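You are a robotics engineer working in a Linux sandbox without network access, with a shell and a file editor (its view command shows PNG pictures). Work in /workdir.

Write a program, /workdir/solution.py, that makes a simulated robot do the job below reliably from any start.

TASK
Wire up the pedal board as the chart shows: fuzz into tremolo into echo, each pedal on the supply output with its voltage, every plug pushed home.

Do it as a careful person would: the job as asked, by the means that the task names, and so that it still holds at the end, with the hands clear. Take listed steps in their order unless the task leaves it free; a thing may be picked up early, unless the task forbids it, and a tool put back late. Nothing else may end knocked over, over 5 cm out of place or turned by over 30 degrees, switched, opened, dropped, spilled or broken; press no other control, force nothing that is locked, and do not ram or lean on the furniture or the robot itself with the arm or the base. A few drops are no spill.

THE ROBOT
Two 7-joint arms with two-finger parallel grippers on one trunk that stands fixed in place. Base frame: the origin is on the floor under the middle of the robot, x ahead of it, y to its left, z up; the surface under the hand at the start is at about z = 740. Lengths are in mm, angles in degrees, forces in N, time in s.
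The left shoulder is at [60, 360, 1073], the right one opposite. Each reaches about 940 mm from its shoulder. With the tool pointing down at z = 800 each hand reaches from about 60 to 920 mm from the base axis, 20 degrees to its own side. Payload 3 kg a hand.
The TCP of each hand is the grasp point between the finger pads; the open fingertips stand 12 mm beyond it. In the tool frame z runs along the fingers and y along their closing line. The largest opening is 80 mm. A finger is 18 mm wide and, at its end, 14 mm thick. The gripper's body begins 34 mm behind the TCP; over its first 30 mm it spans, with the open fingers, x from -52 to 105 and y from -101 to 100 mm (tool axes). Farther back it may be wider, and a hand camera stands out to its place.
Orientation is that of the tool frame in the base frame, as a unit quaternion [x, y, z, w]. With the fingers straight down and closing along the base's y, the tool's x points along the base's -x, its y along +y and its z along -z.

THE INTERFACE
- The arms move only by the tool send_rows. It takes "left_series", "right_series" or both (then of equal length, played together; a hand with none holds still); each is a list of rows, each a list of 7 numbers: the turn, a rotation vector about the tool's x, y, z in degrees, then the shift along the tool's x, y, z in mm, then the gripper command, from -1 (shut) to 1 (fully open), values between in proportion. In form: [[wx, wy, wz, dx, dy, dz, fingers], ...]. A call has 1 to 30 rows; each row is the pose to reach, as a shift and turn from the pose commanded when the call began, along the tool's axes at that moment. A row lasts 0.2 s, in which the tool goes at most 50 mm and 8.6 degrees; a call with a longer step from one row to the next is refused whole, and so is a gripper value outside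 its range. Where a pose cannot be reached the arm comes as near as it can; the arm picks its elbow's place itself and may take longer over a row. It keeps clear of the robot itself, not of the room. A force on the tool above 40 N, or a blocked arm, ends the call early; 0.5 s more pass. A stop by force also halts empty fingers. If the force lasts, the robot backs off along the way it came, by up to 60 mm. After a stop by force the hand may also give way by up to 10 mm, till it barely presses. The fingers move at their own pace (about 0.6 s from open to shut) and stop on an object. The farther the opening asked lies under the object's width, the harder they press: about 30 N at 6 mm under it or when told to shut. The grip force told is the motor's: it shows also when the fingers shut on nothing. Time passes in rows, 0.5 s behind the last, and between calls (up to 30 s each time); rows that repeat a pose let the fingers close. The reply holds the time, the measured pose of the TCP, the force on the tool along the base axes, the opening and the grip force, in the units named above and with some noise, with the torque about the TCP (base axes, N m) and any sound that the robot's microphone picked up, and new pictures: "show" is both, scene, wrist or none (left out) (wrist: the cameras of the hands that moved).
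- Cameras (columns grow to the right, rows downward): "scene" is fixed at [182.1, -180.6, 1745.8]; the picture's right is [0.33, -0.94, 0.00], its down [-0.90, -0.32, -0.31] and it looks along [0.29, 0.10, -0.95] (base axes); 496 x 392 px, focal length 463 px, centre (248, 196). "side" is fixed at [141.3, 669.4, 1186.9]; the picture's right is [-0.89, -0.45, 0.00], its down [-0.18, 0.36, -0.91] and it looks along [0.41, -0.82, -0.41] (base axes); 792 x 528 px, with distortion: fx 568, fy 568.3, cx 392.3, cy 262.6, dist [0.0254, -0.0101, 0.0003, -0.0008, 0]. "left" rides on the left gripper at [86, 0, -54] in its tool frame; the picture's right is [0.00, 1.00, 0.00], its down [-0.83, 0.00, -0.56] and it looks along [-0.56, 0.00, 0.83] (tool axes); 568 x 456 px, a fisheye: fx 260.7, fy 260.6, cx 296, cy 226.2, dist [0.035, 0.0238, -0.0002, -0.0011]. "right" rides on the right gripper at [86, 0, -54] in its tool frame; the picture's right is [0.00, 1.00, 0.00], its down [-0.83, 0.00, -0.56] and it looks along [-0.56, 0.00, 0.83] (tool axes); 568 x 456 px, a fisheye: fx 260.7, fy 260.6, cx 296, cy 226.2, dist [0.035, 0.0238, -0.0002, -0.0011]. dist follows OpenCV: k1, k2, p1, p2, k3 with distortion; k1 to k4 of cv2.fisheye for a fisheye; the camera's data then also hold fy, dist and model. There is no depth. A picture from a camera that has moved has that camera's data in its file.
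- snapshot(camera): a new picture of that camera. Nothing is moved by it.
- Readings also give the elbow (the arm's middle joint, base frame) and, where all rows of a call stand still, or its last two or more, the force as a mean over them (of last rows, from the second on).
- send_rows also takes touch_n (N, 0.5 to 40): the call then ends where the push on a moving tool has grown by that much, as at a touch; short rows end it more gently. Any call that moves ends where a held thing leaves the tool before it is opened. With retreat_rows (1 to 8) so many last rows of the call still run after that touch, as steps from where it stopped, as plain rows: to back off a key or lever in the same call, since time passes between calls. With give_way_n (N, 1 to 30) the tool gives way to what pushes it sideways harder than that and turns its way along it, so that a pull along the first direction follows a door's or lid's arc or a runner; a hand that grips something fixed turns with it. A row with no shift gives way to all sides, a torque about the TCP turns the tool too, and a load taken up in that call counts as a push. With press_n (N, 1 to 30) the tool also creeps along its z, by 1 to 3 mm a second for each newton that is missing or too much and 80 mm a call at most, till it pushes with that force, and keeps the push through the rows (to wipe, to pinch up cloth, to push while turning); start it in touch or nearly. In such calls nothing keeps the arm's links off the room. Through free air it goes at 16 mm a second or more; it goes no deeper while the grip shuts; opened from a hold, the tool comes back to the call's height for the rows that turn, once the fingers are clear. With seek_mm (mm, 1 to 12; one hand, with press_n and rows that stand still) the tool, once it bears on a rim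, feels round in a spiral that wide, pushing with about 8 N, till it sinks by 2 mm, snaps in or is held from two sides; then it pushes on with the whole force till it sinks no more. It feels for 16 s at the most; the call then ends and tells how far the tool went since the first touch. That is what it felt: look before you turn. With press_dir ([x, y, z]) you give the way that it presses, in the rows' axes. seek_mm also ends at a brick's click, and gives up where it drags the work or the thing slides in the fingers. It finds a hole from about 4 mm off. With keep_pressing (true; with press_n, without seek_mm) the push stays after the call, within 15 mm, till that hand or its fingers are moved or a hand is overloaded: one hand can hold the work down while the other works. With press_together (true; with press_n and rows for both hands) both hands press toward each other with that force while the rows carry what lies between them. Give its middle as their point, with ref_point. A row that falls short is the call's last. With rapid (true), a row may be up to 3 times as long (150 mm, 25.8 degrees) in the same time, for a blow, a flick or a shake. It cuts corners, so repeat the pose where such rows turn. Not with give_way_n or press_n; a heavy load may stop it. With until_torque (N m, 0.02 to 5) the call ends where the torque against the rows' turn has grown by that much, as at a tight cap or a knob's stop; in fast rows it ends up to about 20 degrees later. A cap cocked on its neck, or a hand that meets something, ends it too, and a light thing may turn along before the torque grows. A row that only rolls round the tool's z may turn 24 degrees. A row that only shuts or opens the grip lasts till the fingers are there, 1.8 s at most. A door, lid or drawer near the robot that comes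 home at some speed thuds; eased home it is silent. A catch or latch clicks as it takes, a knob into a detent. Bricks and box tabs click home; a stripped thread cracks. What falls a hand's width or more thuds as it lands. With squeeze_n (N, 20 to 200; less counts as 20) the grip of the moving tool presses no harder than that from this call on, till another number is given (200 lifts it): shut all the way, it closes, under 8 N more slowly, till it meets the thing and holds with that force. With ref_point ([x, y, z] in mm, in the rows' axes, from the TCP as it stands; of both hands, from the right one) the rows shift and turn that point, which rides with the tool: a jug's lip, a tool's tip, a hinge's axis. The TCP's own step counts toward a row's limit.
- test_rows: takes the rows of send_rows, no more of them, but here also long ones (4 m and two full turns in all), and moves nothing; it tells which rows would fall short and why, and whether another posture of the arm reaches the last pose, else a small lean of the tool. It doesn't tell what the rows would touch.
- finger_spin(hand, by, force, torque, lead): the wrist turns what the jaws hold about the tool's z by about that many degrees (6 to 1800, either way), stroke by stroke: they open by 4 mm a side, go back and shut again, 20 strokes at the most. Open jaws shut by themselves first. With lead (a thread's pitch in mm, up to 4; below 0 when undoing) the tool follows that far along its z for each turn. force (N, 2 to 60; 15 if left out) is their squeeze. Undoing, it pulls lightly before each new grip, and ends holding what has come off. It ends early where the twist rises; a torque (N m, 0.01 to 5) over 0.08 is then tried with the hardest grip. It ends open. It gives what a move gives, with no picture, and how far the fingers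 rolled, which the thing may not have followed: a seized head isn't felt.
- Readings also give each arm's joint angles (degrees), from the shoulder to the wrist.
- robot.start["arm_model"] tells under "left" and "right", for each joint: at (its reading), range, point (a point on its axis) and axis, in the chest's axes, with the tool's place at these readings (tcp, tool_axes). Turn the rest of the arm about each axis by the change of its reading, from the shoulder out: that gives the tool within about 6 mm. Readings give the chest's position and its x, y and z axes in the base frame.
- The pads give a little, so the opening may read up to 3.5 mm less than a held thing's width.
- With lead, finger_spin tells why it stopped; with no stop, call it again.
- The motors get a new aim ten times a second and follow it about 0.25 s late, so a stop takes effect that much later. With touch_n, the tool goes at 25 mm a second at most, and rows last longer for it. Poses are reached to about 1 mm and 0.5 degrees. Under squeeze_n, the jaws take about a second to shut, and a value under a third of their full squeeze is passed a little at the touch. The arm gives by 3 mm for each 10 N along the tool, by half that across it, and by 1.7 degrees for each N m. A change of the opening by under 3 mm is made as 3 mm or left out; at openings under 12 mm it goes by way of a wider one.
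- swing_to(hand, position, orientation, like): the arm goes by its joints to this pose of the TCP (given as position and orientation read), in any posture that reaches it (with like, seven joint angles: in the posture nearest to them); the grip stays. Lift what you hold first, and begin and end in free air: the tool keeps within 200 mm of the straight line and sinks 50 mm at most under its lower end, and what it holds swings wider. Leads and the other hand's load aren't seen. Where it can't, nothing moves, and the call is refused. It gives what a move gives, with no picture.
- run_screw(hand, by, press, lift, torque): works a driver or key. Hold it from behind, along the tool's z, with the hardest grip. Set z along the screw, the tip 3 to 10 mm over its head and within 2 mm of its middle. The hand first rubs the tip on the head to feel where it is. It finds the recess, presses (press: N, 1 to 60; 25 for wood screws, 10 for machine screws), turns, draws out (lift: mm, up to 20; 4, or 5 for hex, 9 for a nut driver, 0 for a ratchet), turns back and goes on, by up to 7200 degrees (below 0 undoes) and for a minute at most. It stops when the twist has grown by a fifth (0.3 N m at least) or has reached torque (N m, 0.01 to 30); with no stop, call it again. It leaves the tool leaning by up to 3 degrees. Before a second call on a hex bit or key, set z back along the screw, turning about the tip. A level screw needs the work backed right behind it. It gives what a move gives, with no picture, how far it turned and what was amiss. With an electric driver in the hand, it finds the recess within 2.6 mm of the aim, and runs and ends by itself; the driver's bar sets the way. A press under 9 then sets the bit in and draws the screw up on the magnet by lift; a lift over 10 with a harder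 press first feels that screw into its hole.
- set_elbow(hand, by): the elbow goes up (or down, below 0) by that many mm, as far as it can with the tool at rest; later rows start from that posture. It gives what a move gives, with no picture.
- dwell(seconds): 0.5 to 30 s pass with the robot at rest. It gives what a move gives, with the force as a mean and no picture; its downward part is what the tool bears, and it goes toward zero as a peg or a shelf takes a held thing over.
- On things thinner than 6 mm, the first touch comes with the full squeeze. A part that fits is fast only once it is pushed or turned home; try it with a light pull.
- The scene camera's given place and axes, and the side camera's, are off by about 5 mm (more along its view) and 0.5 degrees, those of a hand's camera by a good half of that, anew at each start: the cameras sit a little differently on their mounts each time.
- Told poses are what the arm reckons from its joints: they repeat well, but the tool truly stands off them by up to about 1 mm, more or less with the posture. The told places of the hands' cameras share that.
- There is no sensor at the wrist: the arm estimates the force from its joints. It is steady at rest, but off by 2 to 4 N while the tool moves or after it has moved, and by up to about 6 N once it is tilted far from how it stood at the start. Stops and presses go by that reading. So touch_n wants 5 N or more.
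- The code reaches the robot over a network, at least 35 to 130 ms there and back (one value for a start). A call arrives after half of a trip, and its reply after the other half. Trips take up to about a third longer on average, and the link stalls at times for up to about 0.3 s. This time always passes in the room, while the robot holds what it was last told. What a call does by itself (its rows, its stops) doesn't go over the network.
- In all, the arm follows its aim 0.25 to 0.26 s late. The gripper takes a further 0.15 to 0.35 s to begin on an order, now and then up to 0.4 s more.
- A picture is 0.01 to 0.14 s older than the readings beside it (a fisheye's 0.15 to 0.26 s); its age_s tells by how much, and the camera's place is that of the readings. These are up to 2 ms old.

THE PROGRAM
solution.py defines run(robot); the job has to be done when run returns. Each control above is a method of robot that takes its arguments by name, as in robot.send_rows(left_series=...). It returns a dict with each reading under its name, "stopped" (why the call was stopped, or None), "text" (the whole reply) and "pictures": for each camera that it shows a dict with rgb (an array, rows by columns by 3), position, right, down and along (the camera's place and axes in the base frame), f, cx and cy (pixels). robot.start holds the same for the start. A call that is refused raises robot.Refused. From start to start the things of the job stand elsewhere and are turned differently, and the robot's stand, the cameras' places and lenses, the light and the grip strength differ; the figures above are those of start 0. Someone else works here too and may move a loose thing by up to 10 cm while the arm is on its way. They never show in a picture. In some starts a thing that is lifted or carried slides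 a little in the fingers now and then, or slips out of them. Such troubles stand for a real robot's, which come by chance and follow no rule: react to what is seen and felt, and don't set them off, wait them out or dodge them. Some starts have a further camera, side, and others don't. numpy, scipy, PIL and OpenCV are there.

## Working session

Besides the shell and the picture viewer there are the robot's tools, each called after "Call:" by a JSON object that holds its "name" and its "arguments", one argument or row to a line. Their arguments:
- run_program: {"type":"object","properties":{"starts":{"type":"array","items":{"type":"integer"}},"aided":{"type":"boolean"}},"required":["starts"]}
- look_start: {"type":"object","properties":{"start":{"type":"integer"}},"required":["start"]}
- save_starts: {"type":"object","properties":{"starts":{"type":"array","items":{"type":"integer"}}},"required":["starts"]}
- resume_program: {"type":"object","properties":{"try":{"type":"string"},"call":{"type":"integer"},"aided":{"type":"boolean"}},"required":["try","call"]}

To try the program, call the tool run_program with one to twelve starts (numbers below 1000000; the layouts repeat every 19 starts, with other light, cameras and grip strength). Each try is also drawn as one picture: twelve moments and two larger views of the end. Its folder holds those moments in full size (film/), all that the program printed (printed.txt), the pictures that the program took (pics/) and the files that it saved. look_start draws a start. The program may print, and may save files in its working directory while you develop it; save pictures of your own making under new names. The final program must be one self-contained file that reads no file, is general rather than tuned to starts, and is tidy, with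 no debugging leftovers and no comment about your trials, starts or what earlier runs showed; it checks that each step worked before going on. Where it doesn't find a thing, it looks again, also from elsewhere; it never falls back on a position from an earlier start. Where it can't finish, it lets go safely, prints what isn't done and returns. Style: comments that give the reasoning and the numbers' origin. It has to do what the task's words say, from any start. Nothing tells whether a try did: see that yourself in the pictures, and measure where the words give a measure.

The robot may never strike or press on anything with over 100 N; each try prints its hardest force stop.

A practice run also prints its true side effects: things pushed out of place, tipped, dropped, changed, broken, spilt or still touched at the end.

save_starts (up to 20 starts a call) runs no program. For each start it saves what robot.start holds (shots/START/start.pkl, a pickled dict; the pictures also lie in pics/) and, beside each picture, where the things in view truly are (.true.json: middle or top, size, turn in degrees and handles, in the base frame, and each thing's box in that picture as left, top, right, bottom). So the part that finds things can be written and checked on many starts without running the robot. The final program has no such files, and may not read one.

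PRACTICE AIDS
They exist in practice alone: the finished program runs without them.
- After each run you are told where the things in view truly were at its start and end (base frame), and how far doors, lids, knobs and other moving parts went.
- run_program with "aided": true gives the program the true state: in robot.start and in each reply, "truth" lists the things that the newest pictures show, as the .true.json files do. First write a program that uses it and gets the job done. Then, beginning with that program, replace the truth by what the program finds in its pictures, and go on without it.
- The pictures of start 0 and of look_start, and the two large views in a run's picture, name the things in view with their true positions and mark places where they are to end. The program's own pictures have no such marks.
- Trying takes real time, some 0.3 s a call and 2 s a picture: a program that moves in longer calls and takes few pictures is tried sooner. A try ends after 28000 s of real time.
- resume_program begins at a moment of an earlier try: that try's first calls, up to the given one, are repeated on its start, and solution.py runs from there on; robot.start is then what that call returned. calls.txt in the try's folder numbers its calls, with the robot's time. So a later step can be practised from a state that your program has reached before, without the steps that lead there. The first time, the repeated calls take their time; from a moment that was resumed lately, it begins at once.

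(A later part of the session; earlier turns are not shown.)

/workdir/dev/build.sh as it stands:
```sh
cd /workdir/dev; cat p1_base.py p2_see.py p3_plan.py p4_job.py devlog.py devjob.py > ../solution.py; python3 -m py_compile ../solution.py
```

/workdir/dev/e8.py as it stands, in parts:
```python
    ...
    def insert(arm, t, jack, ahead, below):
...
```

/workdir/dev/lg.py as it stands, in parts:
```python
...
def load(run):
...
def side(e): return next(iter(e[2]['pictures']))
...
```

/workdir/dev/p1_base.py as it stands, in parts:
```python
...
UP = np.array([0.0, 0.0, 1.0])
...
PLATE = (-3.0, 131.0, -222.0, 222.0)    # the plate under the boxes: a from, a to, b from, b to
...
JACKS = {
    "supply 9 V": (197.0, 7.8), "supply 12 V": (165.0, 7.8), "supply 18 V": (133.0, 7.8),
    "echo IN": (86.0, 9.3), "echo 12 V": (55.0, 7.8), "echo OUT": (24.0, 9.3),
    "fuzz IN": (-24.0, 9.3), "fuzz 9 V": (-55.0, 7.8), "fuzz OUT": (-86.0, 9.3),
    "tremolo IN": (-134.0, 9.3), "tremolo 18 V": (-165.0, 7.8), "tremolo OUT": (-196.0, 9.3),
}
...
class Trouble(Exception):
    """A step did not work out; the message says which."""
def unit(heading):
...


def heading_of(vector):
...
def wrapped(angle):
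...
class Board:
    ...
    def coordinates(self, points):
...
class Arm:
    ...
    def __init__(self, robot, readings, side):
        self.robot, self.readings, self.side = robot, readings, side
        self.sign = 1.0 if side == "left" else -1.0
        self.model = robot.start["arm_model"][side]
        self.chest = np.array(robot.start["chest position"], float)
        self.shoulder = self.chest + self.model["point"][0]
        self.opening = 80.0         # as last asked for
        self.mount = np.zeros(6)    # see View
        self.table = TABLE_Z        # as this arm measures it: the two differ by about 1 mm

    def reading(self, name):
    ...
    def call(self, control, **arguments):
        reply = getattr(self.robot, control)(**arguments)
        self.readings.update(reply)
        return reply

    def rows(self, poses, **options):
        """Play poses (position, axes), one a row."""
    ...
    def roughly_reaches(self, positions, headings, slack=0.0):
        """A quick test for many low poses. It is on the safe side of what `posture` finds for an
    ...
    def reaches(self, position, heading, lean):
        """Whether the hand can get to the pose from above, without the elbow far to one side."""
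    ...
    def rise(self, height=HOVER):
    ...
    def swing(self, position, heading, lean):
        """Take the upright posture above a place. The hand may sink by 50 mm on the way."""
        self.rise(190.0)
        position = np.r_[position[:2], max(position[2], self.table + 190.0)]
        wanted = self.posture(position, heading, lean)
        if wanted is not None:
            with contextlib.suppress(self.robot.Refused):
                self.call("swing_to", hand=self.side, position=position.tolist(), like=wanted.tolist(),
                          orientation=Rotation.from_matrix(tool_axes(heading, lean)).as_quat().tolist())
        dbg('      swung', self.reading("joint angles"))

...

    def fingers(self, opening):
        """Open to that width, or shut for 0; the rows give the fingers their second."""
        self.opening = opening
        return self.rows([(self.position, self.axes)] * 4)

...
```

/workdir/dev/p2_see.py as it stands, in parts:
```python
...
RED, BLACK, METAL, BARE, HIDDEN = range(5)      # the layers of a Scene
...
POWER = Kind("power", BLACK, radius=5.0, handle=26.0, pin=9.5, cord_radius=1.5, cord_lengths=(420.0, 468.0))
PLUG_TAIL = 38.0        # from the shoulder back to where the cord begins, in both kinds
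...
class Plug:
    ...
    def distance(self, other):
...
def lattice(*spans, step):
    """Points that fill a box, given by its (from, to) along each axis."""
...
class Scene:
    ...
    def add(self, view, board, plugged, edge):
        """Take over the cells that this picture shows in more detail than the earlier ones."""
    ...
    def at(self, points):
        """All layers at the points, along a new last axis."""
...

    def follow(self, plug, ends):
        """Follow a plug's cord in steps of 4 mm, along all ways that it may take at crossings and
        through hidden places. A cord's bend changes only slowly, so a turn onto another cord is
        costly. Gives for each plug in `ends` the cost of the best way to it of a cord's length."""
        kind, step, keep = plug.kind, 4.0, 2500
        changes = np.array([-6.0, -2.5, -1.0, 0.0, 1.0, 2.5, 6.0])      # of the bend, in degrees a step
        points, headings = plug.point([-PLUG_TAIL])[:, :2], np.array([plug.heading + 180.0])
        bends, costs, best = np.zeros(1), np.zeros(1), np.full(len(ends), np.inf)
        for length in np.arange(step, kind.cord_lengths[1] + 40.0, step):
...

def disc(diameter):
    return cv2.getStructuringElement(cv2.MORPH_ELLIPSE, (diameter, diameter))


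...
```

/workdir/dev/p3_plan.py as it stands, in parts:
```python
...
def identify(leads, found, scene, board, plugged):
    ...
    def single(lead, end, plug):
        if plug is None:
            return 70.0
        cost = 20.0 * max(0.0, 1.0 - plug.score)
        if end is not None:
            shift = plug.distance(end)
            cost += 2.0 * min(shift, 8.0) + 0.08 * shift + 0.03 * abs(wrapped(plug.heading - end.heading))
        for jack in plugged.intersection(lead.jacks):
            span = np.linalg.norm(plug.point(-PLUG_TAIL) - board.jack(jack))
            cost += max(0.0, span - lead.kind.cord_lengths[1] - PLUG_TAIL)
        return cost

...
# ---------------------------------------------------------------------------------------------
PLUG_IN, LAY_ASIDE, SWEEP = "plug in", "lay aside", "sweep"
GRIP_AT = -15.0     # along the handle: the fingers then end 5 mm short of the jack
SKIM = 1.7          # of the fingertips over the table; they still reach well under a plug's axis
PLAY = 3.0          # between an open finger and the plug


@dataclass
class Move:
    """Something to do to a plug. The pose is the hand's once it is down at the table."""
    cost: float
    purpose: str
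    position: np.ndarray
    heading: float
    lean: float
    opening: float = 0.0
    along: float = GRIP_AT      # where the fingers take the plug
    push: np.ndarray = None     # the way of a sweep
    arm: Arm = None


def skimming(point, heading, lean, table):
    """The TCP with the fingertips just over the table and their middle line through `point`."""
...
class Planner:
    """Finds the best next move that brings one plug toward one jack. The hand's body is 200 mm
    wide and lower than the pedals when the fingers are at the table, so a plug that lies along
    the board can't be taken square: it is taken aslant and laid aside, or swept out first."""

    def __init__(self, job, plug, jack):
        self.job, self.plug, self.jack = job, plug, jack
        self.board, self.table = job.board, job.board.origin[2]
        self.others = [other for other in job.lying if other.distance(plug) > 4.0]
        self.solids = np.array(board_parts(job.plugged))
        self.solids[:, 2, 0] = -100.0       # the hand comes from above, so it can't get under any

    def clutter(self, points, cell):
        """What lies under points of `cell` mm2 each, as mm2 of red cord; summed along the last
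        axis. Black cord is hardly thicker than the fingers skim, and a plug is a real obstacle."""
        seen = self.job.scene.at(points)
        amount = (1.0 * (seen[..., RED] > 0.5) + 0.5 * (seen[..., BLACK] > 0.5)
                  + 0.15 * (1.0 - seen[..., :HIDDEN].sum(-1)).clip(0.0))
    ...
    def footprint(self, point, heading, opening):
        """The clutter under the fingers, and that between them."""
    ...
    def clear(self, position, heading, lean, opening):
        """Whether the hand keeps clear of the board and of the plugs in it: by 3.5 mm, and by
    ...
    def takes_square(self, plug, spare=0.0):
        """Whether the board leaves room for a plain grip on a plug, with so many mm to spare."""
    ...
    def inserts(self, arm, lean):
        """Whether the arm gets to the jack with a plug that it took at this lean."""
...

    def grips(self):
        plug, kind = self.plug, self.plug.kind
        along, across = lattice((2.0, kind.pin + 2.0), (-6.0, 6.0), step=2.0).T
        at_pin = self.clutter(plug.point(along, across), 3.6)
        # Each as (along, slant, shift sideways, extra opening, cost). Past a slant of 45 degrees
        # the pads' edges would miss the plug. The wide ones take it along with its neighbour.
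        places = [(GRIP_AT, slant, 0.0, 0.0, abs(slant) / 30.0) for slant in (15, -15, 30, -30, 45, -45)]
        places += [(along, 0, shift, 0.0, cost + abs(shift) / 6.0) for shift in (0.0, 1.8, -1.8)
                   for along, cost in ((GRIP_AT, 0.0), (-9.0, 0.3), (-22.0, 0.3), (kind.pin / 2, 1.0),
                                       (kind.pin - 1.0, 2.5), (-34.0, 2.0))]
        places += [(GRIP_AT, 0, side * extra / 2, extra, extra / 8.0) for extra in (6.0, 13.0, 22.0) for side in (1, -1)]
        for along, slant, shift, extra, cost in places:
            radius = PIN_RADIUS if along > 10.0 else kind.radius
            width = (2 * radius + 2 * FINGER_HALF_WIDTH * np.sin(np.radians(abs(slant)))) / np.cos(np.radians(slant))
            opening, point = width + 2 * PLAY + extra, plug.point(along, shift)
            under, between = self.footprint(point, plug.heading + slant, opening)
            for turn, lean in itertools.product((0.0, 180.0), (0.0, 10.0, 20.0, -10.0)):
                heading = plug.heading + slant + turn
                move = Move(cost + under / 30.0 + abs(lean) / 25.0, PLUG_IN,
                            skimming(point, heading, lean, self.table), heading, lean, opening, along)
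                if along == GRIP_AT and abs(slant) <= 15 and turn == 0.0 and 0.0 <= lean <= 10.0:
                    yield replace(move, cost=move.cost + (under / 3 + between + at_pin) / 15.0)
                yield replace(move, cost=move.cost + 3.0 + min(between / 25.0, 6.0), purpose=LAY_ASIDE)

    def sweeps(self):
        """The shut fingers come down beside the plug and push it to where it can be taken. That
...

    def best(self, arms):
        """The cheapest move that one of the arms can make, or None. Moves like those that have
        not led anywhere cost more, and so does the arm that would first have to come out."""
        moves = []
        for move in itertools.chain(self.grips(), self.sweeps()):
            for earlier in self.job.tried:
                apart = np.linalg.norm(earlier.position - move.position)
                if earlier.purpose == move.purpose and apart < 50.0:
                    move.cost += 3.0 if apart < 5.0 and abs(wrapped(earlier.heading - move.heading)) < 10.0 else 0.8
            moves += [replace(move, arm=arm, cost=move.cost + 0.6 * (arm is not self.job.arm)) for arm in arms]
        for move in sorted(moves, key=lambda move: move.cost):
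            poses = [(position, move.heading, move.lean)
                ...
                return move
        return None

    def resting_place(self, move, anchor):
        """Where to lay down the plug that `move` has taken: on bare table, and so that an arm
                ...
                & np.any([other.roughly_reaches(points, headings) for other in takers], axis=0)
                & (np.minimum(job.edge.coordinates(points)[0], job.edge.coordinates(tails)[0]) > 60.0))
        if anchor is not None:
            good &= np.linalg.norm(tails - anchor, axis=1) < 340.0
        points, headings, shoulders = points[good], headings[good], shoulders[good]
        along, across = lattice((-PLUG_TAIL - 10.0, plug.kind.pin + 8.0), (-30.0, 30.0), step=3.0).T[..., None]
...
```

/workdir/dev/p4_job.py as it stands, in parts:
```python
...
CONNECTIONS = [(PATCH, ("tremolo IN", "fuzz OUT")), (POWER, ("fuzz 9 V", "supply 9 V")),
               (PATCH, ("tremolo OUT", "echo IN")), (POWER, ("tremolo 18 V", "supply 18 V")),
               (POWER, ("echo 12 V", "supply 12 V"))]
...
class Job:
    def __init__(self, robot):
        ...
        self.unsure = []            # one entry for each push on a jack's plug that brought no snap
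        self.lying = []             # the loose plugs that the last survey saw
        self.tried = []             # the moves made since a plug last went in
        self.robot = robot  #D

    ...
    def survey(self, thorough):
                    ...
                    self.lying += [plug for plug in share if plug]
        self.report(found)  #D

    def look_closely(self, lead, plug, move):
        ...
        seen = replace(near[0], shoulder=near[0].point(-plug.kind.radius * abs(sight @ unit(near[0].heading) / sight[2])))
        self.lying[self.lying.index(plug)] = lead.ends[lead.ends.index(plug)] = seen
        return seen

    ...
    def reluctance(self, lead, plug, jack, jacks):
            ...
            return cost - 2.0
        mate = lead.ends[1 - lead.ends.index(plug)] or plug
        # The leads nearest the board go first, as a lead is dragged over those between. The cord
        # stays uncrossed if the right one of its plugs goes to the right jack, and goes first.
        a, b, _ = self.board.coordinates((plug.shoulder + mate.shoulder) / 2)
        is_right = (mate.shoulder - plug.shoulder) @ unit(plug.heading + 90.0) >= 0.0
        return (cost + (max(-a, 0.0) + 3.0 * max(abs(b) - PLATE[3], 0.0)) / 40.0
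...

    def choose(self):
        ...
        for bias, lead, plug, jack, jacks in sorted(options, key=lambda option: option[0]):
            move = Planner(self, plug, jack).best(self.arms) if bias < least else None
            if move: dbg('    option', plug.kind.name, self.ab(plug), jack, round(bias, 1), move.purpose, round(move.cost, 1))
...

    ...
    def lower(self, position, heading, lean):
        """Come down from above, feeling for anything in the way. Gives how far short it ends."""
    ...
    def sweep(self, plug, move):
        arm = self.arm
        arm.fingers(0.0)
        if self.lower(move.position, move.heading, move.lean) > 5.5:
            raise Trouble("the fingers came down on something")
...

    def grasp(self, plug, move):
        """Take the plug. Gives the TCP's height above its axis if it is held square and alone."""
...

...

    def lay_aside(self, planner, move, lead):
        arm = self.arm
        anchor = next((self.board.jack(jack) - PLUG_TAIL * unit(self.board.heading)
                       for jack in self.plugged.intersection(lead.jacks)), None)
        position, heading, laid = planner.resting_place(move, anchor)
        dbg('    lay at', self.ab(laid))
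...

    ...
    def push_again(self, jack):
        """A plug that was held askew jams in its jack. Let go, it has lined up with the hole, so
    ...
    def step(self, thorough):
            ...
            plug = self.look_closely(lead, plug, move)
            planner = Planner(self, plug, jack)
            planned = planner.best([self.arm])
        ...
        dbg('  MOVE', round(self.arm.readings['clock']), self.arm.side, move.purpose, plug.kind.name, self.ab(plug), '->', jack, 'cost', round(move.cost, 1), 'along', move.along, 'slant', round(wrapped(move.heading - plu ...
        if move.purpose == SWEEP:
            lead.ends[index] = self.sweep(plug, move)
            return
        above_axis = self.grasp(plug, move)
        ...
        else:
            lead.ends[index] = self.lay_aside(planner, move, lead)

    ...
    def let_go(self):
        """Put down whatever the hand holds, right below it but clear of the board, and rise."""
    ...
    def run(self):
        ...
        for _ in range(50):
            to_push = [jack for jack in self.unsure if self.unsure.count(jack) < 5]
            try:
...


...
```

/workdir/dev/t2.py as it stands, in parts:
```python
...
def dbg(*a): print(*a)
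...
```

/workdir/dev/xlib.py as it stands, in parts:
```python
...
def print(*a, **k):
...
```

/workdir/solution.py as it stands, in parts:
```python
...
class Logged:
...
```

View /workdir/view/a.png

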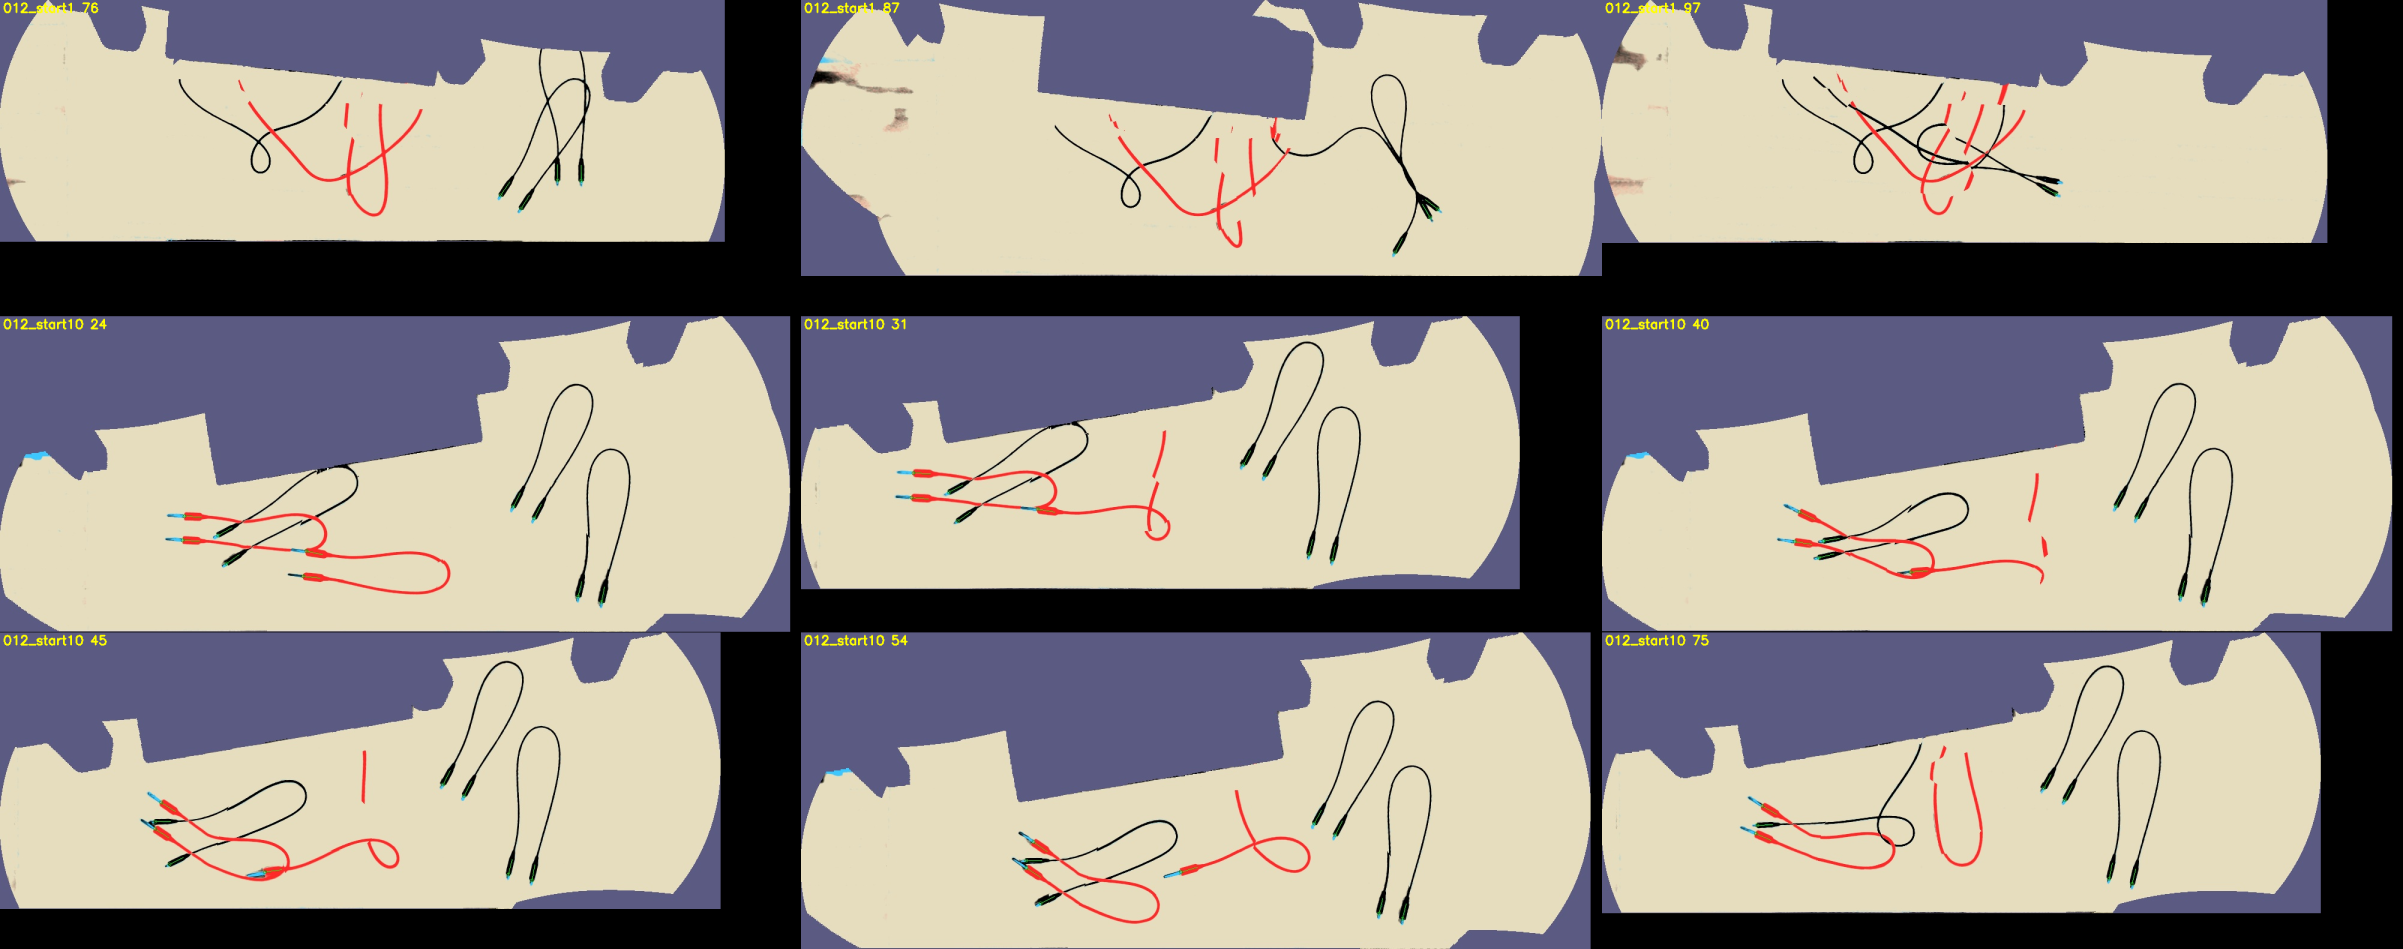

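```bash
cd /workdir && ls runs/012_start9 | grep -v scene | tr '\n' ' '; cat runs/012_start9/printed.txt | cut -c1-200; ls runs/012_start9/film | head -20 | tr '\n' ' '; cat dev/t2.py; grep -n -E "^(16[0-9]|17[0-9]|18[0-9]) " runs/012_start6/calls.txt | head -3
```

```text
calls.txt film film.png log.pks out.txt pics printed.txt solution.py plugged 10 unsure [] clock 865 pics 131
00_0s.png 01_37s.png 02_60s.png 03_108s.png 04_162s.png 05_203s.png 06_285s.png 07_357s.png 08_502s.png 09_688s.png 10_771s.png 11_870s.png import sys,time,pickle; sys.path.insert(0,'/workdir/dev')
from lg import *
import os; os.chdir('/tmp')
exec(open('/workdir/solution.py').read())
def dbg(*a): print(*a)
def view_of(e):
    sd=side(e); r=e[2]; ax=Rotation.from_quat(r[sd+'_orientation']).as_matrix()
    o,h,m=e[3][sd][:3]
    hand=[lattice(*p,step=10.)@ax.T+r[sd+'_position'] for p in hand_parts(r[sd+'_opening'])[:5]]
    return View(pic(e),m,hand),Board(o*[1,1,0]+UP*740,h)
class R: start=pickle.load(open('/workdir/shots/0/start.pkl','rb')); e=0
for run in sys.argv[1:]:
    L=load(run); job=Job(R()); vs=[view_of(e) for e in L if e[0]=='survey'][:5]
    job.board=vs[0][1]; views=[v for v,_ in vs]
    it=iter(views[1:4]+views[2:5]+views[:1]); job.check_board=lambda: views[0]; job.look=lambda *a,**k: next(it); job.note=lambda:0
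    t=time.time(); job.survey(True); t1=time.time(); c=job.choose(); t2=time.time()
    m=c[-1]; print(run,job.ab(c[1]),c[2],m.purpose,m.arm.side,round(m.heading-c[1].heading),m.lean,m.along,'t',round(t1-t,1),round(t2-t1,1))
    if m.purpose==LAY_ASIDE: print('  rest',job.ab(Planner(job,c[1],c[2]).resting_place(m,None)[2]),time.time()-t2)
160:160 427.5 s send_rows
161:161 430.9 s send_rows
162:162 433.1 s send_rows
```

```bash
cd /workdir/dev && cp -r /workdir/dev /workdir/dev_012 && python3 - <<'EOF'
import re
def sub(f, old, new):
    s=open(f).read(); assert s.count(old)==1,(f,old[:60],s.count(old)); open(f,'w').write(s.replace(old,new))

# --- base: refusals become Trouble
sub('p1_base.py','''        reply = getattr(self.robot, control)(**arguments)
        self.readings.update(reply)''','''        try:
            reply = getattr(self.robot, control)(**arguments)
        except self.robot.Refused as refusal:
            raise Trouble(f"{control} was refused: {refusal}") from refusal
        self.readings.update(reply)''')
sub('p1_base.py','contextlib.suppress(self.robot.Refused)','contextlib.suppress(Trouble)')
sub('p1_base.py','''    def fingers(self, opening):
        """Open to that width, or shut for 0; the rows give the fingers their second."""
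        self.opening = opening
        return self.rows([(self.position, self.axes)] * 4)''','''    def fingers(self, opening, rows=4, **options):
        """Open to that width, or shut for 0; the rows give the fingers their second."""
        self.opening = opening
        return self.rows([(self.position, self.axes)] * rows, **options)''')

# --- see: trace + follow
s=open('p2_see.py').read()
i=s.index('    def follow(self, plug, ends):'); j=s.index('def disc(diameter):')
s=s[:i]+'''    def trace(self, plug, reach):
        """Follow a plug's cord in steps of 4 mm, along all ways that it may take at crossings and
        through hidden places. A cord's bend changes only slowly, so a turn onto another cord is
        costly. Yields each length with the ways' ends, headings and costs, the cheapest first."""
        kind, step, keep = plug.kind, 4.0, 2500
        changes = np.array([-6.0, -2.5, -1.0, 0.0, 1.0, 2.5, 6.0])      # of the bend, in degrees a step
        points, headings = plug.point([-PLUG_TAIL])[:, :2], np.array([plug.heading + 180.0])
        bends, costs = np.zeros(1), np.zeros(1)
        for length in np.arange(step, reach, step):
            parents, change = np.repeat(np.arange(len(costs)), len(changes)), np.tile(changes, len(costs))
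            bends = np.clip(bends[parents] + change, -25.0, 25.0)
            headings = headings[parents] + bends
            points = points[parents] + step * unit(headings)[:, :2]
            seen = self.at(points)
            covered = seen[:, [RED + BLACK - kind.layer, METAL, HIDDEN]].max(1)
            costs = (costs[parents] + (change / 4.0) ** 2 + (bends / 25.0) ** 2
                     + 2.0 * (1.0 - np.maximum(np.minimum(1.3 * seen[:, kind.layer], 1.0), 0.85 * covered)))
            # Only the cheapest way to each place, heading and bend goes on. Hidden ground gets
            # coarser bins, or the many ways through it would crowd out the rest.
            coarse = np.where(seen[:, HIDDEN:] > 0.5, 3.0, 1.0)
            bins = np.floor(np.column_stack([points / 2.0, headings % 360.0 / 5.0, bends / 3.0]) / coarse) * coarse
            order = costs.argsort()
            order = order[np.sort(np.unique(bins[order] @ [1e8, 1e4, 1e2, 1.0], return_index=True)[1])][:keep]
            points, headings, bends, costs = points[order], headings[order], bends[order], costs[order]
            yield length, points, headings, costs

    def follow(self, plug, ends):
        """For each plug in `ends`, the cost of the best way to it that has a cord's length."""
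        best = np.full(len(ends), np.inf)
        for length, points, headings, costs in self.trace(plug, plug.kind.cord_lengths[1] + 40.0):
            wrong_length = ((length - np.clip(length, *plug.kind.cord_lengths)) / 8.0) ** 2
            for index, end in enumerate(ends):
                miss = np.linalg.norm(points - end.point(-PLUG_TAIL)[:2], axis=1)
                arrival = np.maximum(miss - 2.5, 0.0) + (wrapped(headings - end.heading) / 15.0) ** 2
                best[index] = min(best[index], (costs + arrival).min() + wrong_length)
        return best


'''+s[j:]
open('p2_see.py','w').write(s)

# --- plan
f='p3_plan.py'
sub(f,'''        if plug is None:
            return 70.0
        cost = 20.0 * max(0.0, 1.0 - plug.score)''','''        if plug is None:
            return 105.0
        cost = 90.0 * max(0.0, 0.9 - plug.score)''')
sub(f,'PLUG_IN, LAY_ASIDE, SWEEP = "plug in", "lay aside", "sweep"','PLUG_IN, LAY_ASIDE, SWEEP, DRAG = "plug in", "lay aside", "sweep", "drag"')
sub(f,'PLAY = 3.0          # between an open finger and the plug\n','PLAY = 3.0          # between an open finger and the plug\nDRAG_COST = 7.0     # where a plain grip costs 0, and laying a plug aside 3\n')
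sub(f,'    push: np.ndarray = None     # the way of a sweep','    push: np.ndarray = None     # the hand\'s way along the table in a sweep or a drag')
sub(f,'''the board can't be taken square: it is taken aslant and laid aside, or swept out first."""

    def __init__(self, job, plug, jack):
        self.job, self.plug, self.jack = job, plug, jack
        self.board, self.table = job.board, job.board.origin[2]
        self.others = [other for other in job.lying if other.distance(plug) > 4.0]
''','''the board can't be taken square: it is first taken aslant and laid aside, swept out, or
    dragged out by its cord."""

    def __init__(self, job, lead, plug, jack):
        self.job, self.plug, self.jack = job, plug, jack
        self.board, self.table = job.board, job.board.origin[2]
        self.others = [other for other in job.obstacles
                       if other.distance(plug) > 6.0 or abs(wrapped(other.heading - plug.heading)) > 30.0]
        self.anchors = [self.board.point(-PLUG_TAIL, JACKS[name][0]) for name in job.plugged.intersection(lead.jacks)]
''')
sub(f,'''    def grips(self):''','''    def within_lead(self, points, used=0.0):
        """Whether the cord, less the part `used`, gets to the points from a plug that is in its
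        jack, with 85 mm left over for its bends."""
        return np.all([np.linalg.norm(points - anchor, axis=-1) < self.plug.kind.cord_lengths[0] - 85.0 - used
                       for anchor in self.anchors], axis=0)

    def grips(self):''')
s=open(f).read()
i=s.index('    def best(self, arms):'); j=s.index('    def resting_place(')
s=s[:i]+'''    def drags(self):
        """The fingers pinch the cord where it lies free and draw the plug out by it, tail first."""
        plug, kind, scene = self.plug, self.plug.kind, self.job.scene
        along, across = lattice((-PLUG_TAIL, kind.pin), (-25.0, 25.0), step=3.0).T
        pulls = []
        for way, pull in itertools.product(self.board.heading + np.arange(0.0, 360.0, 30.0), (60.0, 110.0, 160.0)):
            drawn = Plug(kind, plug.point(-PLUG_TAIL) + (pull - PLUG_TAIL) * unit(way), way + 180.0)
            if self.board.coordinates(drawn.point(GRIP_AT))[0] < -75.0 and self.takes_square(drawn, spare=12.0):
                pulls.append((drawn, self.clutter(drawn.point(along, across), 9.0) / 200.0
                              + abs(wrapped(drawn.heading - plug.heading)) / 90.0))
        for length, points, headings, costs in scene.trace(plug, 221.0):
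            point = np.r_[points[0], self.table]
            if length % 20.0 or scene.at(point)[kind.layer] < 0.5:
                continue
            under, between = self.footprint(point, headings[0], 16.0)
            for drawn, cost in pulls:
                push = (drawn.point(-PLUG_TAIL - length) - point) * [1.0, 1.0, 0.0]
                if self.job.edge.coordinates(point + push)[0] > 25.0 and self.within_lead(point + push, length):
                    cost += DRAG_COST + (length + np.linalg.norm(push)) / 150.0 + costs[0] / 20.0 + under / 30.0 + between / 60.0
                    for heading in (headings[0], headings[0] + 180.0):
                        # A cord is so thin that the fingertips have to bear on the table.
                        position = skimming(point, heading, 0.0, self.table - SKIM - 1.0)
                        yield Move(cost, DRAG, position, heading, 0.0, 16.0, -PLUG_TAIL - length, push)

    def cheapest(self, moves, arms):
        """The cheapest of the moves that one of the arms can make, or None. Moves like those that
        have not led anywhere cost more, and so does the arm that would first have to come out."""
        offers = []
        for move in moves:
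            for earlier in self.job.tried:
                apart = np.linalg.norm(earlier.position - move.position)
                if earlier.purpose == move.purpose and apart < 50.0:
                    move.cost += 3.0 if apart < 5.0 and abs(wrapped(earlier.heading - move.heading)) < 10.0 else 0.8
            offers += [replace(move, arm=arm, cost=move.cost + 0.6 * (arm is not self.job.arm)) for arm in arms]
        for move in sorted(offers, key=lambda move: move.cost):
            poses = [(position, move.heading, move.lean)
                     for position in [move.position] + ([] if move.push is None else [move.position + move.push])]
            if (move.arm.roughly_reaches(move.position, move.heading, slack=1.0)
                    and all(self.clear(*pose, move.opening) and move.arm.reaches(*pose) for pose in poses)
                    and (move.purpose != PLUG_IN or self.inserts(move.arm, move.lean))):
                return move
        return None

    def best(self, arms):
        """The move to make, or None. Tracing the cord takes a while, so that waits till it may pay."""
        move = self.cheapest(itertools.chain(self.grips(), self.sweeps()), arms)
        if move is None or move.cost > DRAG_COST + 1.0:
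            move = min(filter(None, (move, self.cheapest(self.drags(), arms))), key=lambda move: move.cost, default=None)
        return move

'''+s[j:]
open(f,'w').write(s)
sub(f,'def resting_place(self, move, anchor):','def resting_place(self, move):')
sub(f,'''job.edge.coordinates(tails)[0]) > 60.0))
        if anchor is not None:
            good &= np.linalg.norm(tails - anchor, axis=1) < 340.0
''','''job.edge.coordinates(tails)[0]) > 60.0)
                & self.within_lead(tails))
''')

# --- job
f='p4_job.py'
sub(f,'''        self.lying = []             # the loose plugs that the last survey saw
''','''        self.lying = []             # the leads' loose plugs that the last survey saw
        self.obstacles = []         # those, and whatever else looked much like a plug
''')
sub(f,'''        self.report(found)  #D''','''        self.obstacles = [plug for kind in found for plug in found[kind] if plug in self.lying or plug.score > 0.65]
        self.report(found)  #D''')
sub(f,'''        self.lying[self.lying.index(plug)] = lead.ends[lead.ends.index(plug)] = seen
''','''        self.obstacles.remove(plug)
        lead.ends[lead.ends.index(plug)] = seen
''')
sub(f,'''        mate = lead.ends[1 - lead.ends.index(plug)] or plug
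''','''        mate = lead.ends[1 - lead.ends.index(plug)] or plug
        # The cord's spring may push the other plug about, so that must not lie close to the board.
        (own, a), (_, b), _ = self.board.coordinates([plug.point(GRIP_AT), mate.point(GRIP_AT)])
        cost += 12.0 * (a > max(own, -85.0) and abs(b) < PLATE[3] + 40.0)
''')
sub(f,'move = Planner(self, plug, jack).best(self.arms)','move = Planner(self, lead, plug, jack).best(self.arms)')
sub(f,'planner = Planner(self, plug, jack)','planner = Planner(self, lead, plug, jack)')
sub(f,'''    def grasp(self, plug, move):''','''    def drag(self, plug, move):
        arm = self.arm
        arm.opening = move.opening
        if self.lower(move.position, move.heading, move.lean) > 5.5:
            raise Trouble("the fingers came down on something")
        arm.fingers(0.0)
        dbg('    pinch', arm.position[2] - move.position[2], arm.reading('opening'), arm.reading('wrist_force'))
        arm.move(arm.position + 16.0 * UP, pace=8.0)
        arm.move(arm.position + move.push, pace=5.0, touch_n=8.0)
        dbg('    dragged', arm.reading('opening'), arm.reading('wrist_force'))
        arm.fingers(move.opening)
        way = heading_of(plug.point(-PLUG_TAIL) - arm.position)
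        drawn = Plug(plug.kind, np.r_[arm.position[:2], plug.shoulder[2]] - move.along * unit(way), way)
        arm.rise()
        return drawn

    def grasp(self, plug, move):''')
sub(f,'''    def lay_aside(self, planner, move, lead):
        arm = self.arm
        anchor = next((self.board.jack(jack) - PLUG_TAIL * unit(self.board.heading)
                       for jack in self.plugged.intersection(lead.jacks)), None)
        position, heading, laid = planner.resting_place(move, anchor)''','''    def lay_aside(self, planner, move):
        arm = self.arm
        position, heading, laid = planner.resting_place(move)''')
sub(f,'self.lay_aside(planner, move, lead)','self.lay_aside(planner, move)')
sub(f,'''        if move.purpose == SWEEP:
            lead.ends[index] = self.sweep(plug, move)
            return''','''        if move.push is not None:
            lead.ends[index] = self.sweep(plug, move) if move.purpose == SWEEP else self.drag(plug, move)
            return''')
sub(f,'''        arm.fingers(0.0)
        dbg('    again', jack, arm.reading('opening'), self.inhand(plug))''','''        f0 = arm.reading('wrist_force'); p0 = arm.position  #D
        # A side load would bind the pin in the jack, so the hand gives way as the fingers shut.
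        arm.fingers(0.0, rows=12, give_way_n=1.0)
        dbg('    again', jack, arm.reading('opening'), self.inhand(plug), f0, arm.reading('wrist_force'), arm.position - p0)''')
sub(f,'self.unsure.count(jack) < 5','self.unsure.count(jack) < 8')
EOF
sed -i 's/Planner(job,c\[1\],c\[2\]).resting_place(m,None)/Planner(job,c[0],c[1],c[2]).resting_place(m)/' t2.py
cat > devres.py <<'EOF'

# ---- resume harness ----
import os as _os
def run(robot):
    spec = _pickle.load(open('/workdir/dev/resume.pkl', 'rb'))
    robot = Logged(robot); robot.start = {**spec['start'], **robot.start}
    job = Job(robot)
    for arm in job.arms:
        o, h, m = spec['extra'][arm.side]; arm.mount = m; arm.table = o[2]
    job.arm = next(a for a in job.arms if a.side == spec['side'])
    o, h, m = spec['extra'][spec['side']]; job.board = Board(o, h); job.plugged = set(spec['extra']['plugged'])
    exec(spec['code'], globals(), {'job': job})
EOF
cat > mkres.py <<'EOF'
import sys,pickle,os; sys.path.insert(0,'/workdir/dev')
from lg import *
run,i,code=sys.argv[1],int(sys.argv[2]),open(sys.argv[3]).read()
e=load(run)[i]; st=pickle.load(open('/workdir/shots/0/start.pkl','rb'))
spec=dict(start={'arm_model':st['arm_model'],'chest position':st['chest position']},extra=e[3],side=side(e),code=code)
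src=open('/workdir/dev/devres.py').read().replace("_pickle.load(open('/workdir/dev/resume.pkl', 'rb'))","_pickle.loads(%r)"%pickle.dumps(spec))
os.system('sh /workdir/dev/build.sh'); open('/workdir/solution.py','a').write(src); print('call',e[1],e[0],e[3]['plugged'])
EOF
sh build.sh; cd /workdir; python3 dev/lg.py 012_start6 | tr -d ' ' | cut -c1850-2500; python3 dev/lg.py 012_start9 | tr -d ' ' | cut -c650-1000
```

```text
','l',232),(91,'survey','r',235),(92,'survey','r',236),(93,'survey','r',237),(94,'survey','r',238),(95,'survey','l',241),(96,'close','l',246),(97,'board','l',259),(98,'survey','l',260),(99,'survey','l',261),(100,'survey','r',264),(101,'survey','r',265),(102,'survey','r',266),(103,'survey','r',267),(104,'survey','l',270),(105,'close','l',273),(106,'jack','l',282),(107,'pre','l',286),(108,'board','l',293),(109,'survey','l',294),(110,'survey','l',295),(111,'survey','r',298),(112,'survey','r',299),(113,'survey','r',300),(114,'survey','r',301),(115,'survey','l',304),(116,'close','l',309),(117,'jack','l',318),(118,'pre','l',322),(119,'board','l',328
,(34,'survey','r',72),(35,'survey','r',73),(36,'survey','r',74),(37,'survey','r',75),(38,'survey','r',76),(39,'survey','r',77),(40,'close','r',79),(41,'jack','r',86),(42,'pre','r',90),(43,'board','r',98),(44,'in','r',99),(45,'in','r',100),(46,'board','r',109),(47,'in','r',110),(48,'in','r',111),(49,'board','r',120),(50,'in','r',121),(51,'in','r',122
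```

```bash
cd /workdir && cat > /tmp/c1.py <<'EOF'
job.unsure=['fuzz OUT']; job.leads[0].jacks=CONNECTIONS[0][1]; job.leads[0].ends=[]
for _ in range(4):
    if job.unsure: job.push_again('fuzz OUT')
EOF
python3 dev/mkres.py 012_start9 43 /tmp/c1.py
```

```text
call 98 board {'tremolo IN'}
```

Call:
{"name": "resume_program", "arguments": {
  "try": "012_start9",
  "call": 98,
  "aided": true
}}

```text
start 9: the program ran to its end; ended at 257 s after 4 calls; force stops 0; side effects: none; picture: runs/013_start9/film.png
truly, at the start (base frame, mm): red patch lead middle [523.0, -135.0, 747.0]; red patch plug middle [520.0, 1.0, 747.0], turned 168.0 degrees; red patch plug middle [560.0, 0.0, 746.0], turned 170.0 degrees; red patch lead middle [513.0, -18.0, 743.0]; red patch plug middle [467.0, 113.0, 746.0], turned -169.0 degrees; red patch plug middle [506.0, 121.0, 746.0], turned -169.0 degrees; black power lead middle [664.0, -536.0, 742.0]; black power plug middle [530.0, -572.0, 745.0], turned -87.0 degrees; black power plug middle [528.0, -532.0, 745.0], turned -87.0 degrees; black power lead middle [630.0, -431.0, 743.0]; black power plug middle [512.0, -484.0, 745.0], turned -76.0 degrees; black power plug middle [502.0, -445.0, 745.0], turned -77.0 degrees; black power lead middle [541.0, -228.0, 743.0]; black power plug middle [521.0, -90.0, 746.0], turned -169.0 degrees; black power plug middle [560.0, -92.0, 745.0], turned 178.0 degrees; pedal board middle [708.0, -160.0, 780.0], turned -86.0 degrees
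truly, at the end (base frame, mm): red patch lead middle [520.0, -305.0, 773.0]; red patch plug middle [641.0, -248.0, 779.0], turned -85.0 degrees; red patch plug middle [659.0, -294.0, 780.0], turned 95.0 degrees; red patch lead middle [511.0, -19.0, 744.0]; red patch plug middle [467.0, 112.0, 747.0], turned -169.0 degrees; red patch plug middle [505.0, 121.0, 747.0], turned -169.0 degrees; black power lead middle [664.0, -536.0, 742.0]; black power plug middle [530.0, -572.0, 745.0], turned -87.0 degrees; black power plug middle [528.0, -532.0, 745.0], turned -87.0 degrees; black power lead middle [630.0, -431.0, 743.0]; black power plug middle [512.0, -484.0, 745.0], turned -76.0 degrees; black power plug middle [502.0, -445.0, 745.0], turned -77.0 degrees; black power lead middle [540.0, -225.0, 742.0]; black power plug middle [512.0, -84.0, 745.0], turned -167.0 degrees; black power plug middle [560.0, -92.0, 745.0], turned 178.0 degrees; pedal board middle [715.0, -160.0, 780.0], turned -85.0 degrees
```

```bash
cd /workdir && cat runs/013*/out.txt | cut -c1-220 | sed -e 's/np.float..//g'; cat > /tmp/c2.py <<'EOF'
for i in (0,2): job.leads[i].jacks=CONNECTIONS[i][1]; job.leads[i].ends=[]
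job.leads[1].jacks=CONNECTIONS[1][1]; job.leads[1].ends=[Plug(POWER, job.board.point(-8,43,5), job.board.heading+74)]
for _ in range(3):
    try: job.step(True)
    except Trouble as t: dbg('TROUBLE',t); job.let_go()
EOF
python3 dev/mkres.py 012_start6 119 /tmp/c2.py
```

```text
call 328 board {'tremolo IN', 'tremolo OUT', 'fuzz OUT', 'supply 9 V'}
```

Call:
{"name": "resume_program", "arguments": {
  "try": "012_start6",
  "call": 328,
  "aided": true
}}

```text
start 6: the program ran to its end; ended at 1105 s after 73 calls; force stops 1, the hardest at 40 N; side effects: none; picture: runs/014_start6/film.png
truly, at the start (base frame, mm): red patch lead middle [402.0, 67.0, 746.0]; red patch plug middle [451.0, 196.0, 746.0], turned 148.0 degrees; red patch plug middle [485.0, 176.0, 746.0], turned 148.0 degrees; red patch lead middle [437.0, 21.0, 747.0]; red patch plug middle [337.0, 116.0, 746.0], turned -145.0 degrees; red patch plug middle [368.0, 141.0, 746.0], turned -146.0 degrees; black power lead middle [509.0, -373.0, 743.0]; black power plug middle [411.0, -471.0, 745.0], turned -54.0 degrees; black power plug middle [388.0, -439.0, 745.0], turned -54.0 degrees; black power lead middle [569.0, -332.0, 744.0]; black power plug middle [449.0, -378.0, 745.0], turned -76.0 degrees; black power plug middle [441.0, -339.0, 745.0], turned -79.0 degrees; black power lead middle [506.0, -134.0, 742.0]; black power plug middle [464.0, -3.0, 745.0], turned -168.0 degrees; black power plug middle [503.0, 5.0, 745.0], turned -168.0 degrees; wiring chart middle [846.0, 48.0, 873.0], turned -95.0 degrees
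truly, at the end (base frame, mm): red patch lead middle [446.0, -55.0, 762.0]; red patch plug middle [541.0, -131.0, 780.0], turned 87.0 degrees; red patch plug middle [544.0, -83.0, 780.0], turned 88.0 degrees; red patch lead middle [487.0, -39.0, 768.0]; red patch plug middle [550.0, 88.0, 780.0], turned 88.0 degrees; red patch plug middle [540.0, -193.0, 780.0], turned 88.0 degrees; black power lead middle [509.0, -373.0, 743.0]; black power plug middle [411.0, -471.0, 745.0], turned -54.0 degrees; black power plug middle [388.0, -439.0, 745.0], turned -54.0 degrees; black power lead middle [569.0, -332.0, 744.0]; black power plug middle [449.0, -378.0, 745.0], turned -76.0 degrees; black power plug middle [441.0, -339.0, 745.0], turned -79.0 degrees; black power lead middle [470.0, 69.0, 758.0]; black power plug middle [544.0, 200.0, 780.0], turned 88.0 degrees; black power plug middle [539.0, 16.0, 745.0], turned 149.0 degrees; pedal board middle [615.0, -5.0, 780.0], turned -92.0 degrees
```

```bash
cd /workdir && cat runs/014*/out.txt | cut -c1-220 | sed -e 's/np.float..//g' | grep -v -E "swung|identify"
```

```text
SURVEY 936 pic 8 board [550.6   1.4] -2.2 o (-6,44,74)0.58 | o (-157,-454,-142) (-133,-486,-141) | o (-109,-347,-167) (-100,-386,-167) extra []
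    option power (-6,44,74) fuzz 9 V 0.0 drag 18.5
  MOVE 952 left drag power (-8,40,74) -> fuzz 9 V cost 17.9 along -138.0 slant -94 lean 0.0 open 16 [-104.4  158.2    0. ]
      call 19 send_rows t 960.5  | stopped in row 6 (left hand): the force on the tool changed by as much as was asked; the commanded pose now lies on the row's line
TROUBLE the fingers came down on something
SURVEY 996 pic 17 board [550.7   1.1] -2.3 o (-6,44,74)0.49 | o (-157,-454,-142) (-133,-486,-142) | o (-110,-347,-166) (-100,-386,-166) extra ['(-62,-55,-117)']
    option power (-6,44,74) fuzz 9 V 0.0 drag 14.9
  MOVE 1016 left drag power (-7,38,74) -> fuzz 9 V cost 14.2 along -158.0 slant 55 lean 0.0 open 16 [-103.6  150.6    0. ]
      call 41 send_rows t 1025.0  | stopped in row 7 (left hand): the force on the tool changed by as much as was asked; the commanded pose now lies on the row's line
    pinch 2.326407390594113 3.6 [-0.1 -0.9 -1.4]
      call 45 send_rows t 1030.0  | stopped in row 5 (left hand): the force on the tool changed by as much as was asked; the commanded pose now lies on the row's line
    dragged 3.6 [ 1.6 -4.3 -1.8]
SURVEY 1075 pic 26 board [550.9   1.4] -2.3 o (-6,35,67)0.64 | o (-157,-455,-142) (-132,-486,-141) | o (-110,-347,-166) (-100,-386,-166) extra ['(-68,-55,-125)']
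    option power (-6,35,67) fuzz 9 V 0.0 drag 13.6
  MOVE 1088 left drag power (-8,33,68) -> fuzz 9 V cost 13.1 along -158.0 slant -116 lean 0.0 open 16 [-104.2  149.3    0. ]
    pinch 1.2220325961745857 3.2 [ 1.1 -1.2  2. ]
      call 71 send_rows t 1100.8  | stopped in row 5 (left hand): the force on the tool changed by as much as was asked; the commanded pose now lies on the row's line
    dragged 3.2 [ 1.5 -4.9 -0.7]
```

```bash
cd /workdir && python3 dev/lg.py 014_start6 8,17,26 3 1.0
```

```text
(no output)
```

View /workdir/view/a.png

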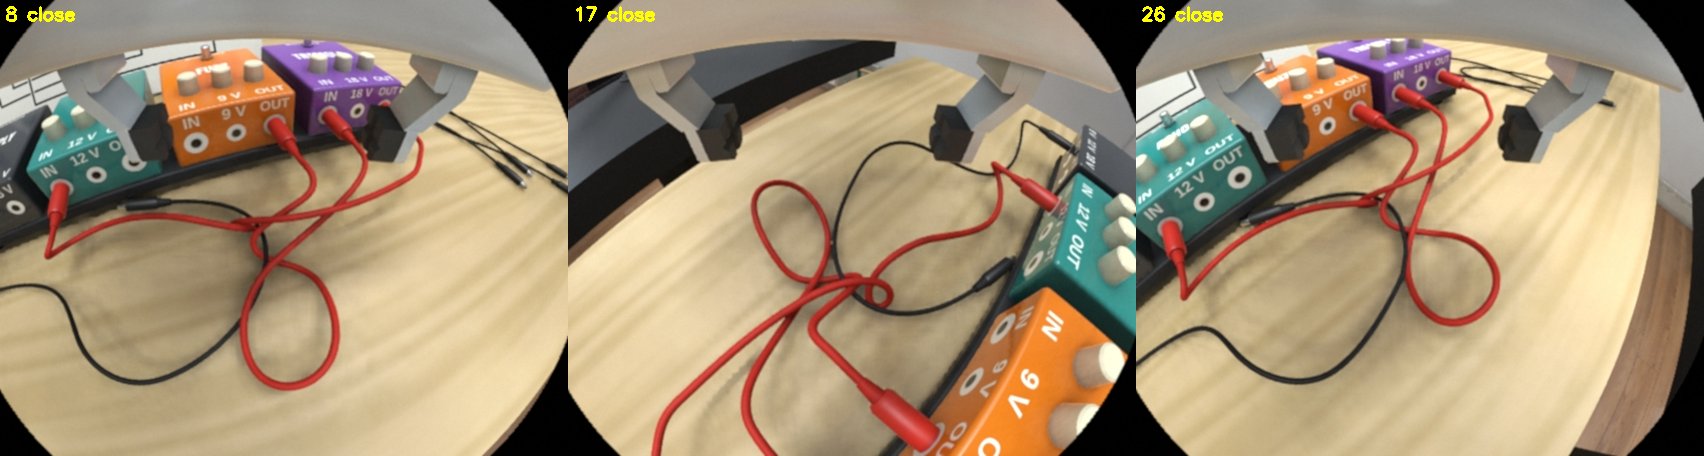

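```bash
cd /workdir/dev && cat > ed.py <<'EOF'
def sub(f, old, new):
    f='/workdir/dev/'+f; s=open(f).read(); assert s.count(old)==1,(f,old[:60],s.count(old)); open(f,'w').write(s.replace(old,new))
def between(f, start, end, new):
    f='/workdir/dev/'+f; s=open(f).read(); i=s.index(start); j=s.index(end,i); open(f,'w').write(s[:i]+new+s[j:])
EOF
python3 - <<'EOF'
from ed import *
f='p3_plan.py'
between(f,'    def within_lead(','    def grips(self):','''    def within_lead(self, points, used):
        """Whether the cord, less the length `used`, gets to the points from a plug in a jack."""
        return np.all([np.linalg.norm(points - anchor, axis=-1) < self.plug.kind.cord_lengths[0] - used
                       for anchor in self.anchors], axis=0)

''')
sub(f,'self.within_lead(tails))','self.within_lead(tails, used=85.0))     # by its bends')
between(f,'    def drags(self):','    def cheapest(','''    def drags(self):
        """The fingers pinch the cord where it lies free and draw the plug out by it, tail first."""
        plug, kind, scene = self.plug, self.plug.kind, self.job.scene
        along, across = lattice((-PLUG_TAIL, kind.pin), (-25.0, 25.0), step=3.0).T
        pulls = []
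        for way, pull in itertools.product(self.board.heading + np.arange(0.0, 360.0, 15.0), (45.0, 80.0, 120.0)):
            drawn = Plug(kind, plug.point(-PLUG_TAIL) + (pull - PLUG_TAIL) * unit(way), way + 180.0)
            a, b, _ = self.board.coordinates(drawn.point(-PLUG_TAIL))
            too_near = max(a + 130.0, 0.0) * (abs(b) < PLATE[3] + 130.0)
            pulls.append((drawn, too_near / 20.0 + self.clutter(drawn.point(along, across), 9.0) / 200.0
                          + abs(wrapped(drawn.heading - plug.heading)) / 90.0))
        for length, points, headings, costs in scene.trace(plug, 241.0):
            point = np.r_[points[0], self.table]
            if length % 20.0 or scene.at(point)[kind.layer] < 0.5:
                continue
            crowding = sum(self.footprint(point, headings[0], 16.0)) - 20.0 * kind.cord_radius ** 2 / 1.4
            for drawn, cost in pulls:
                push = (drawn.point(-PLUG_TAIL - length) - point) * [1.0, 1.0, 0.0]
                if self.job.edge.coordinates(point + push)[0] > 15.0 and self.within_lead(point + push, length + 15.0):
                    cost += DRAG_COST + (length + np.linalg.norm(push)) / 200.0 + costs[0] / 20.0 + max(crowding, 0.0) / 10.0
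                    for heading in (headings[0], headings[0] + 180.0):
                        # A cord is so thin that the fingertips have to bear on the table.
                        position = skimming(point, heading, 0.0, self.table - SKIM - 1.0)
                        yield Move(cost, DRAG, position, heading, 0.0, 16.0, -PLUG_TAIL - length, push)

''')
EOF
cd /workdir; cat > /tmp/c1.py <<'EOF'
job.unsure=['fuzz OUT']; job.plugged.add('fuzz OUT'); job.leads[0].jacks=CONNECTIONS[0][1]; job.leads[0].ends=[]
for _ in range(4):
    if job.unsure: job.push_again('fuzz OUT')
EOF
sed -i "1i job.plugged.add('echo IN')" /tmp/c2.py
python3 dev/mkres.py 012_start9 43 /tmp/c1.py
```

```text
call 98 board {'tremolo IN'}
```

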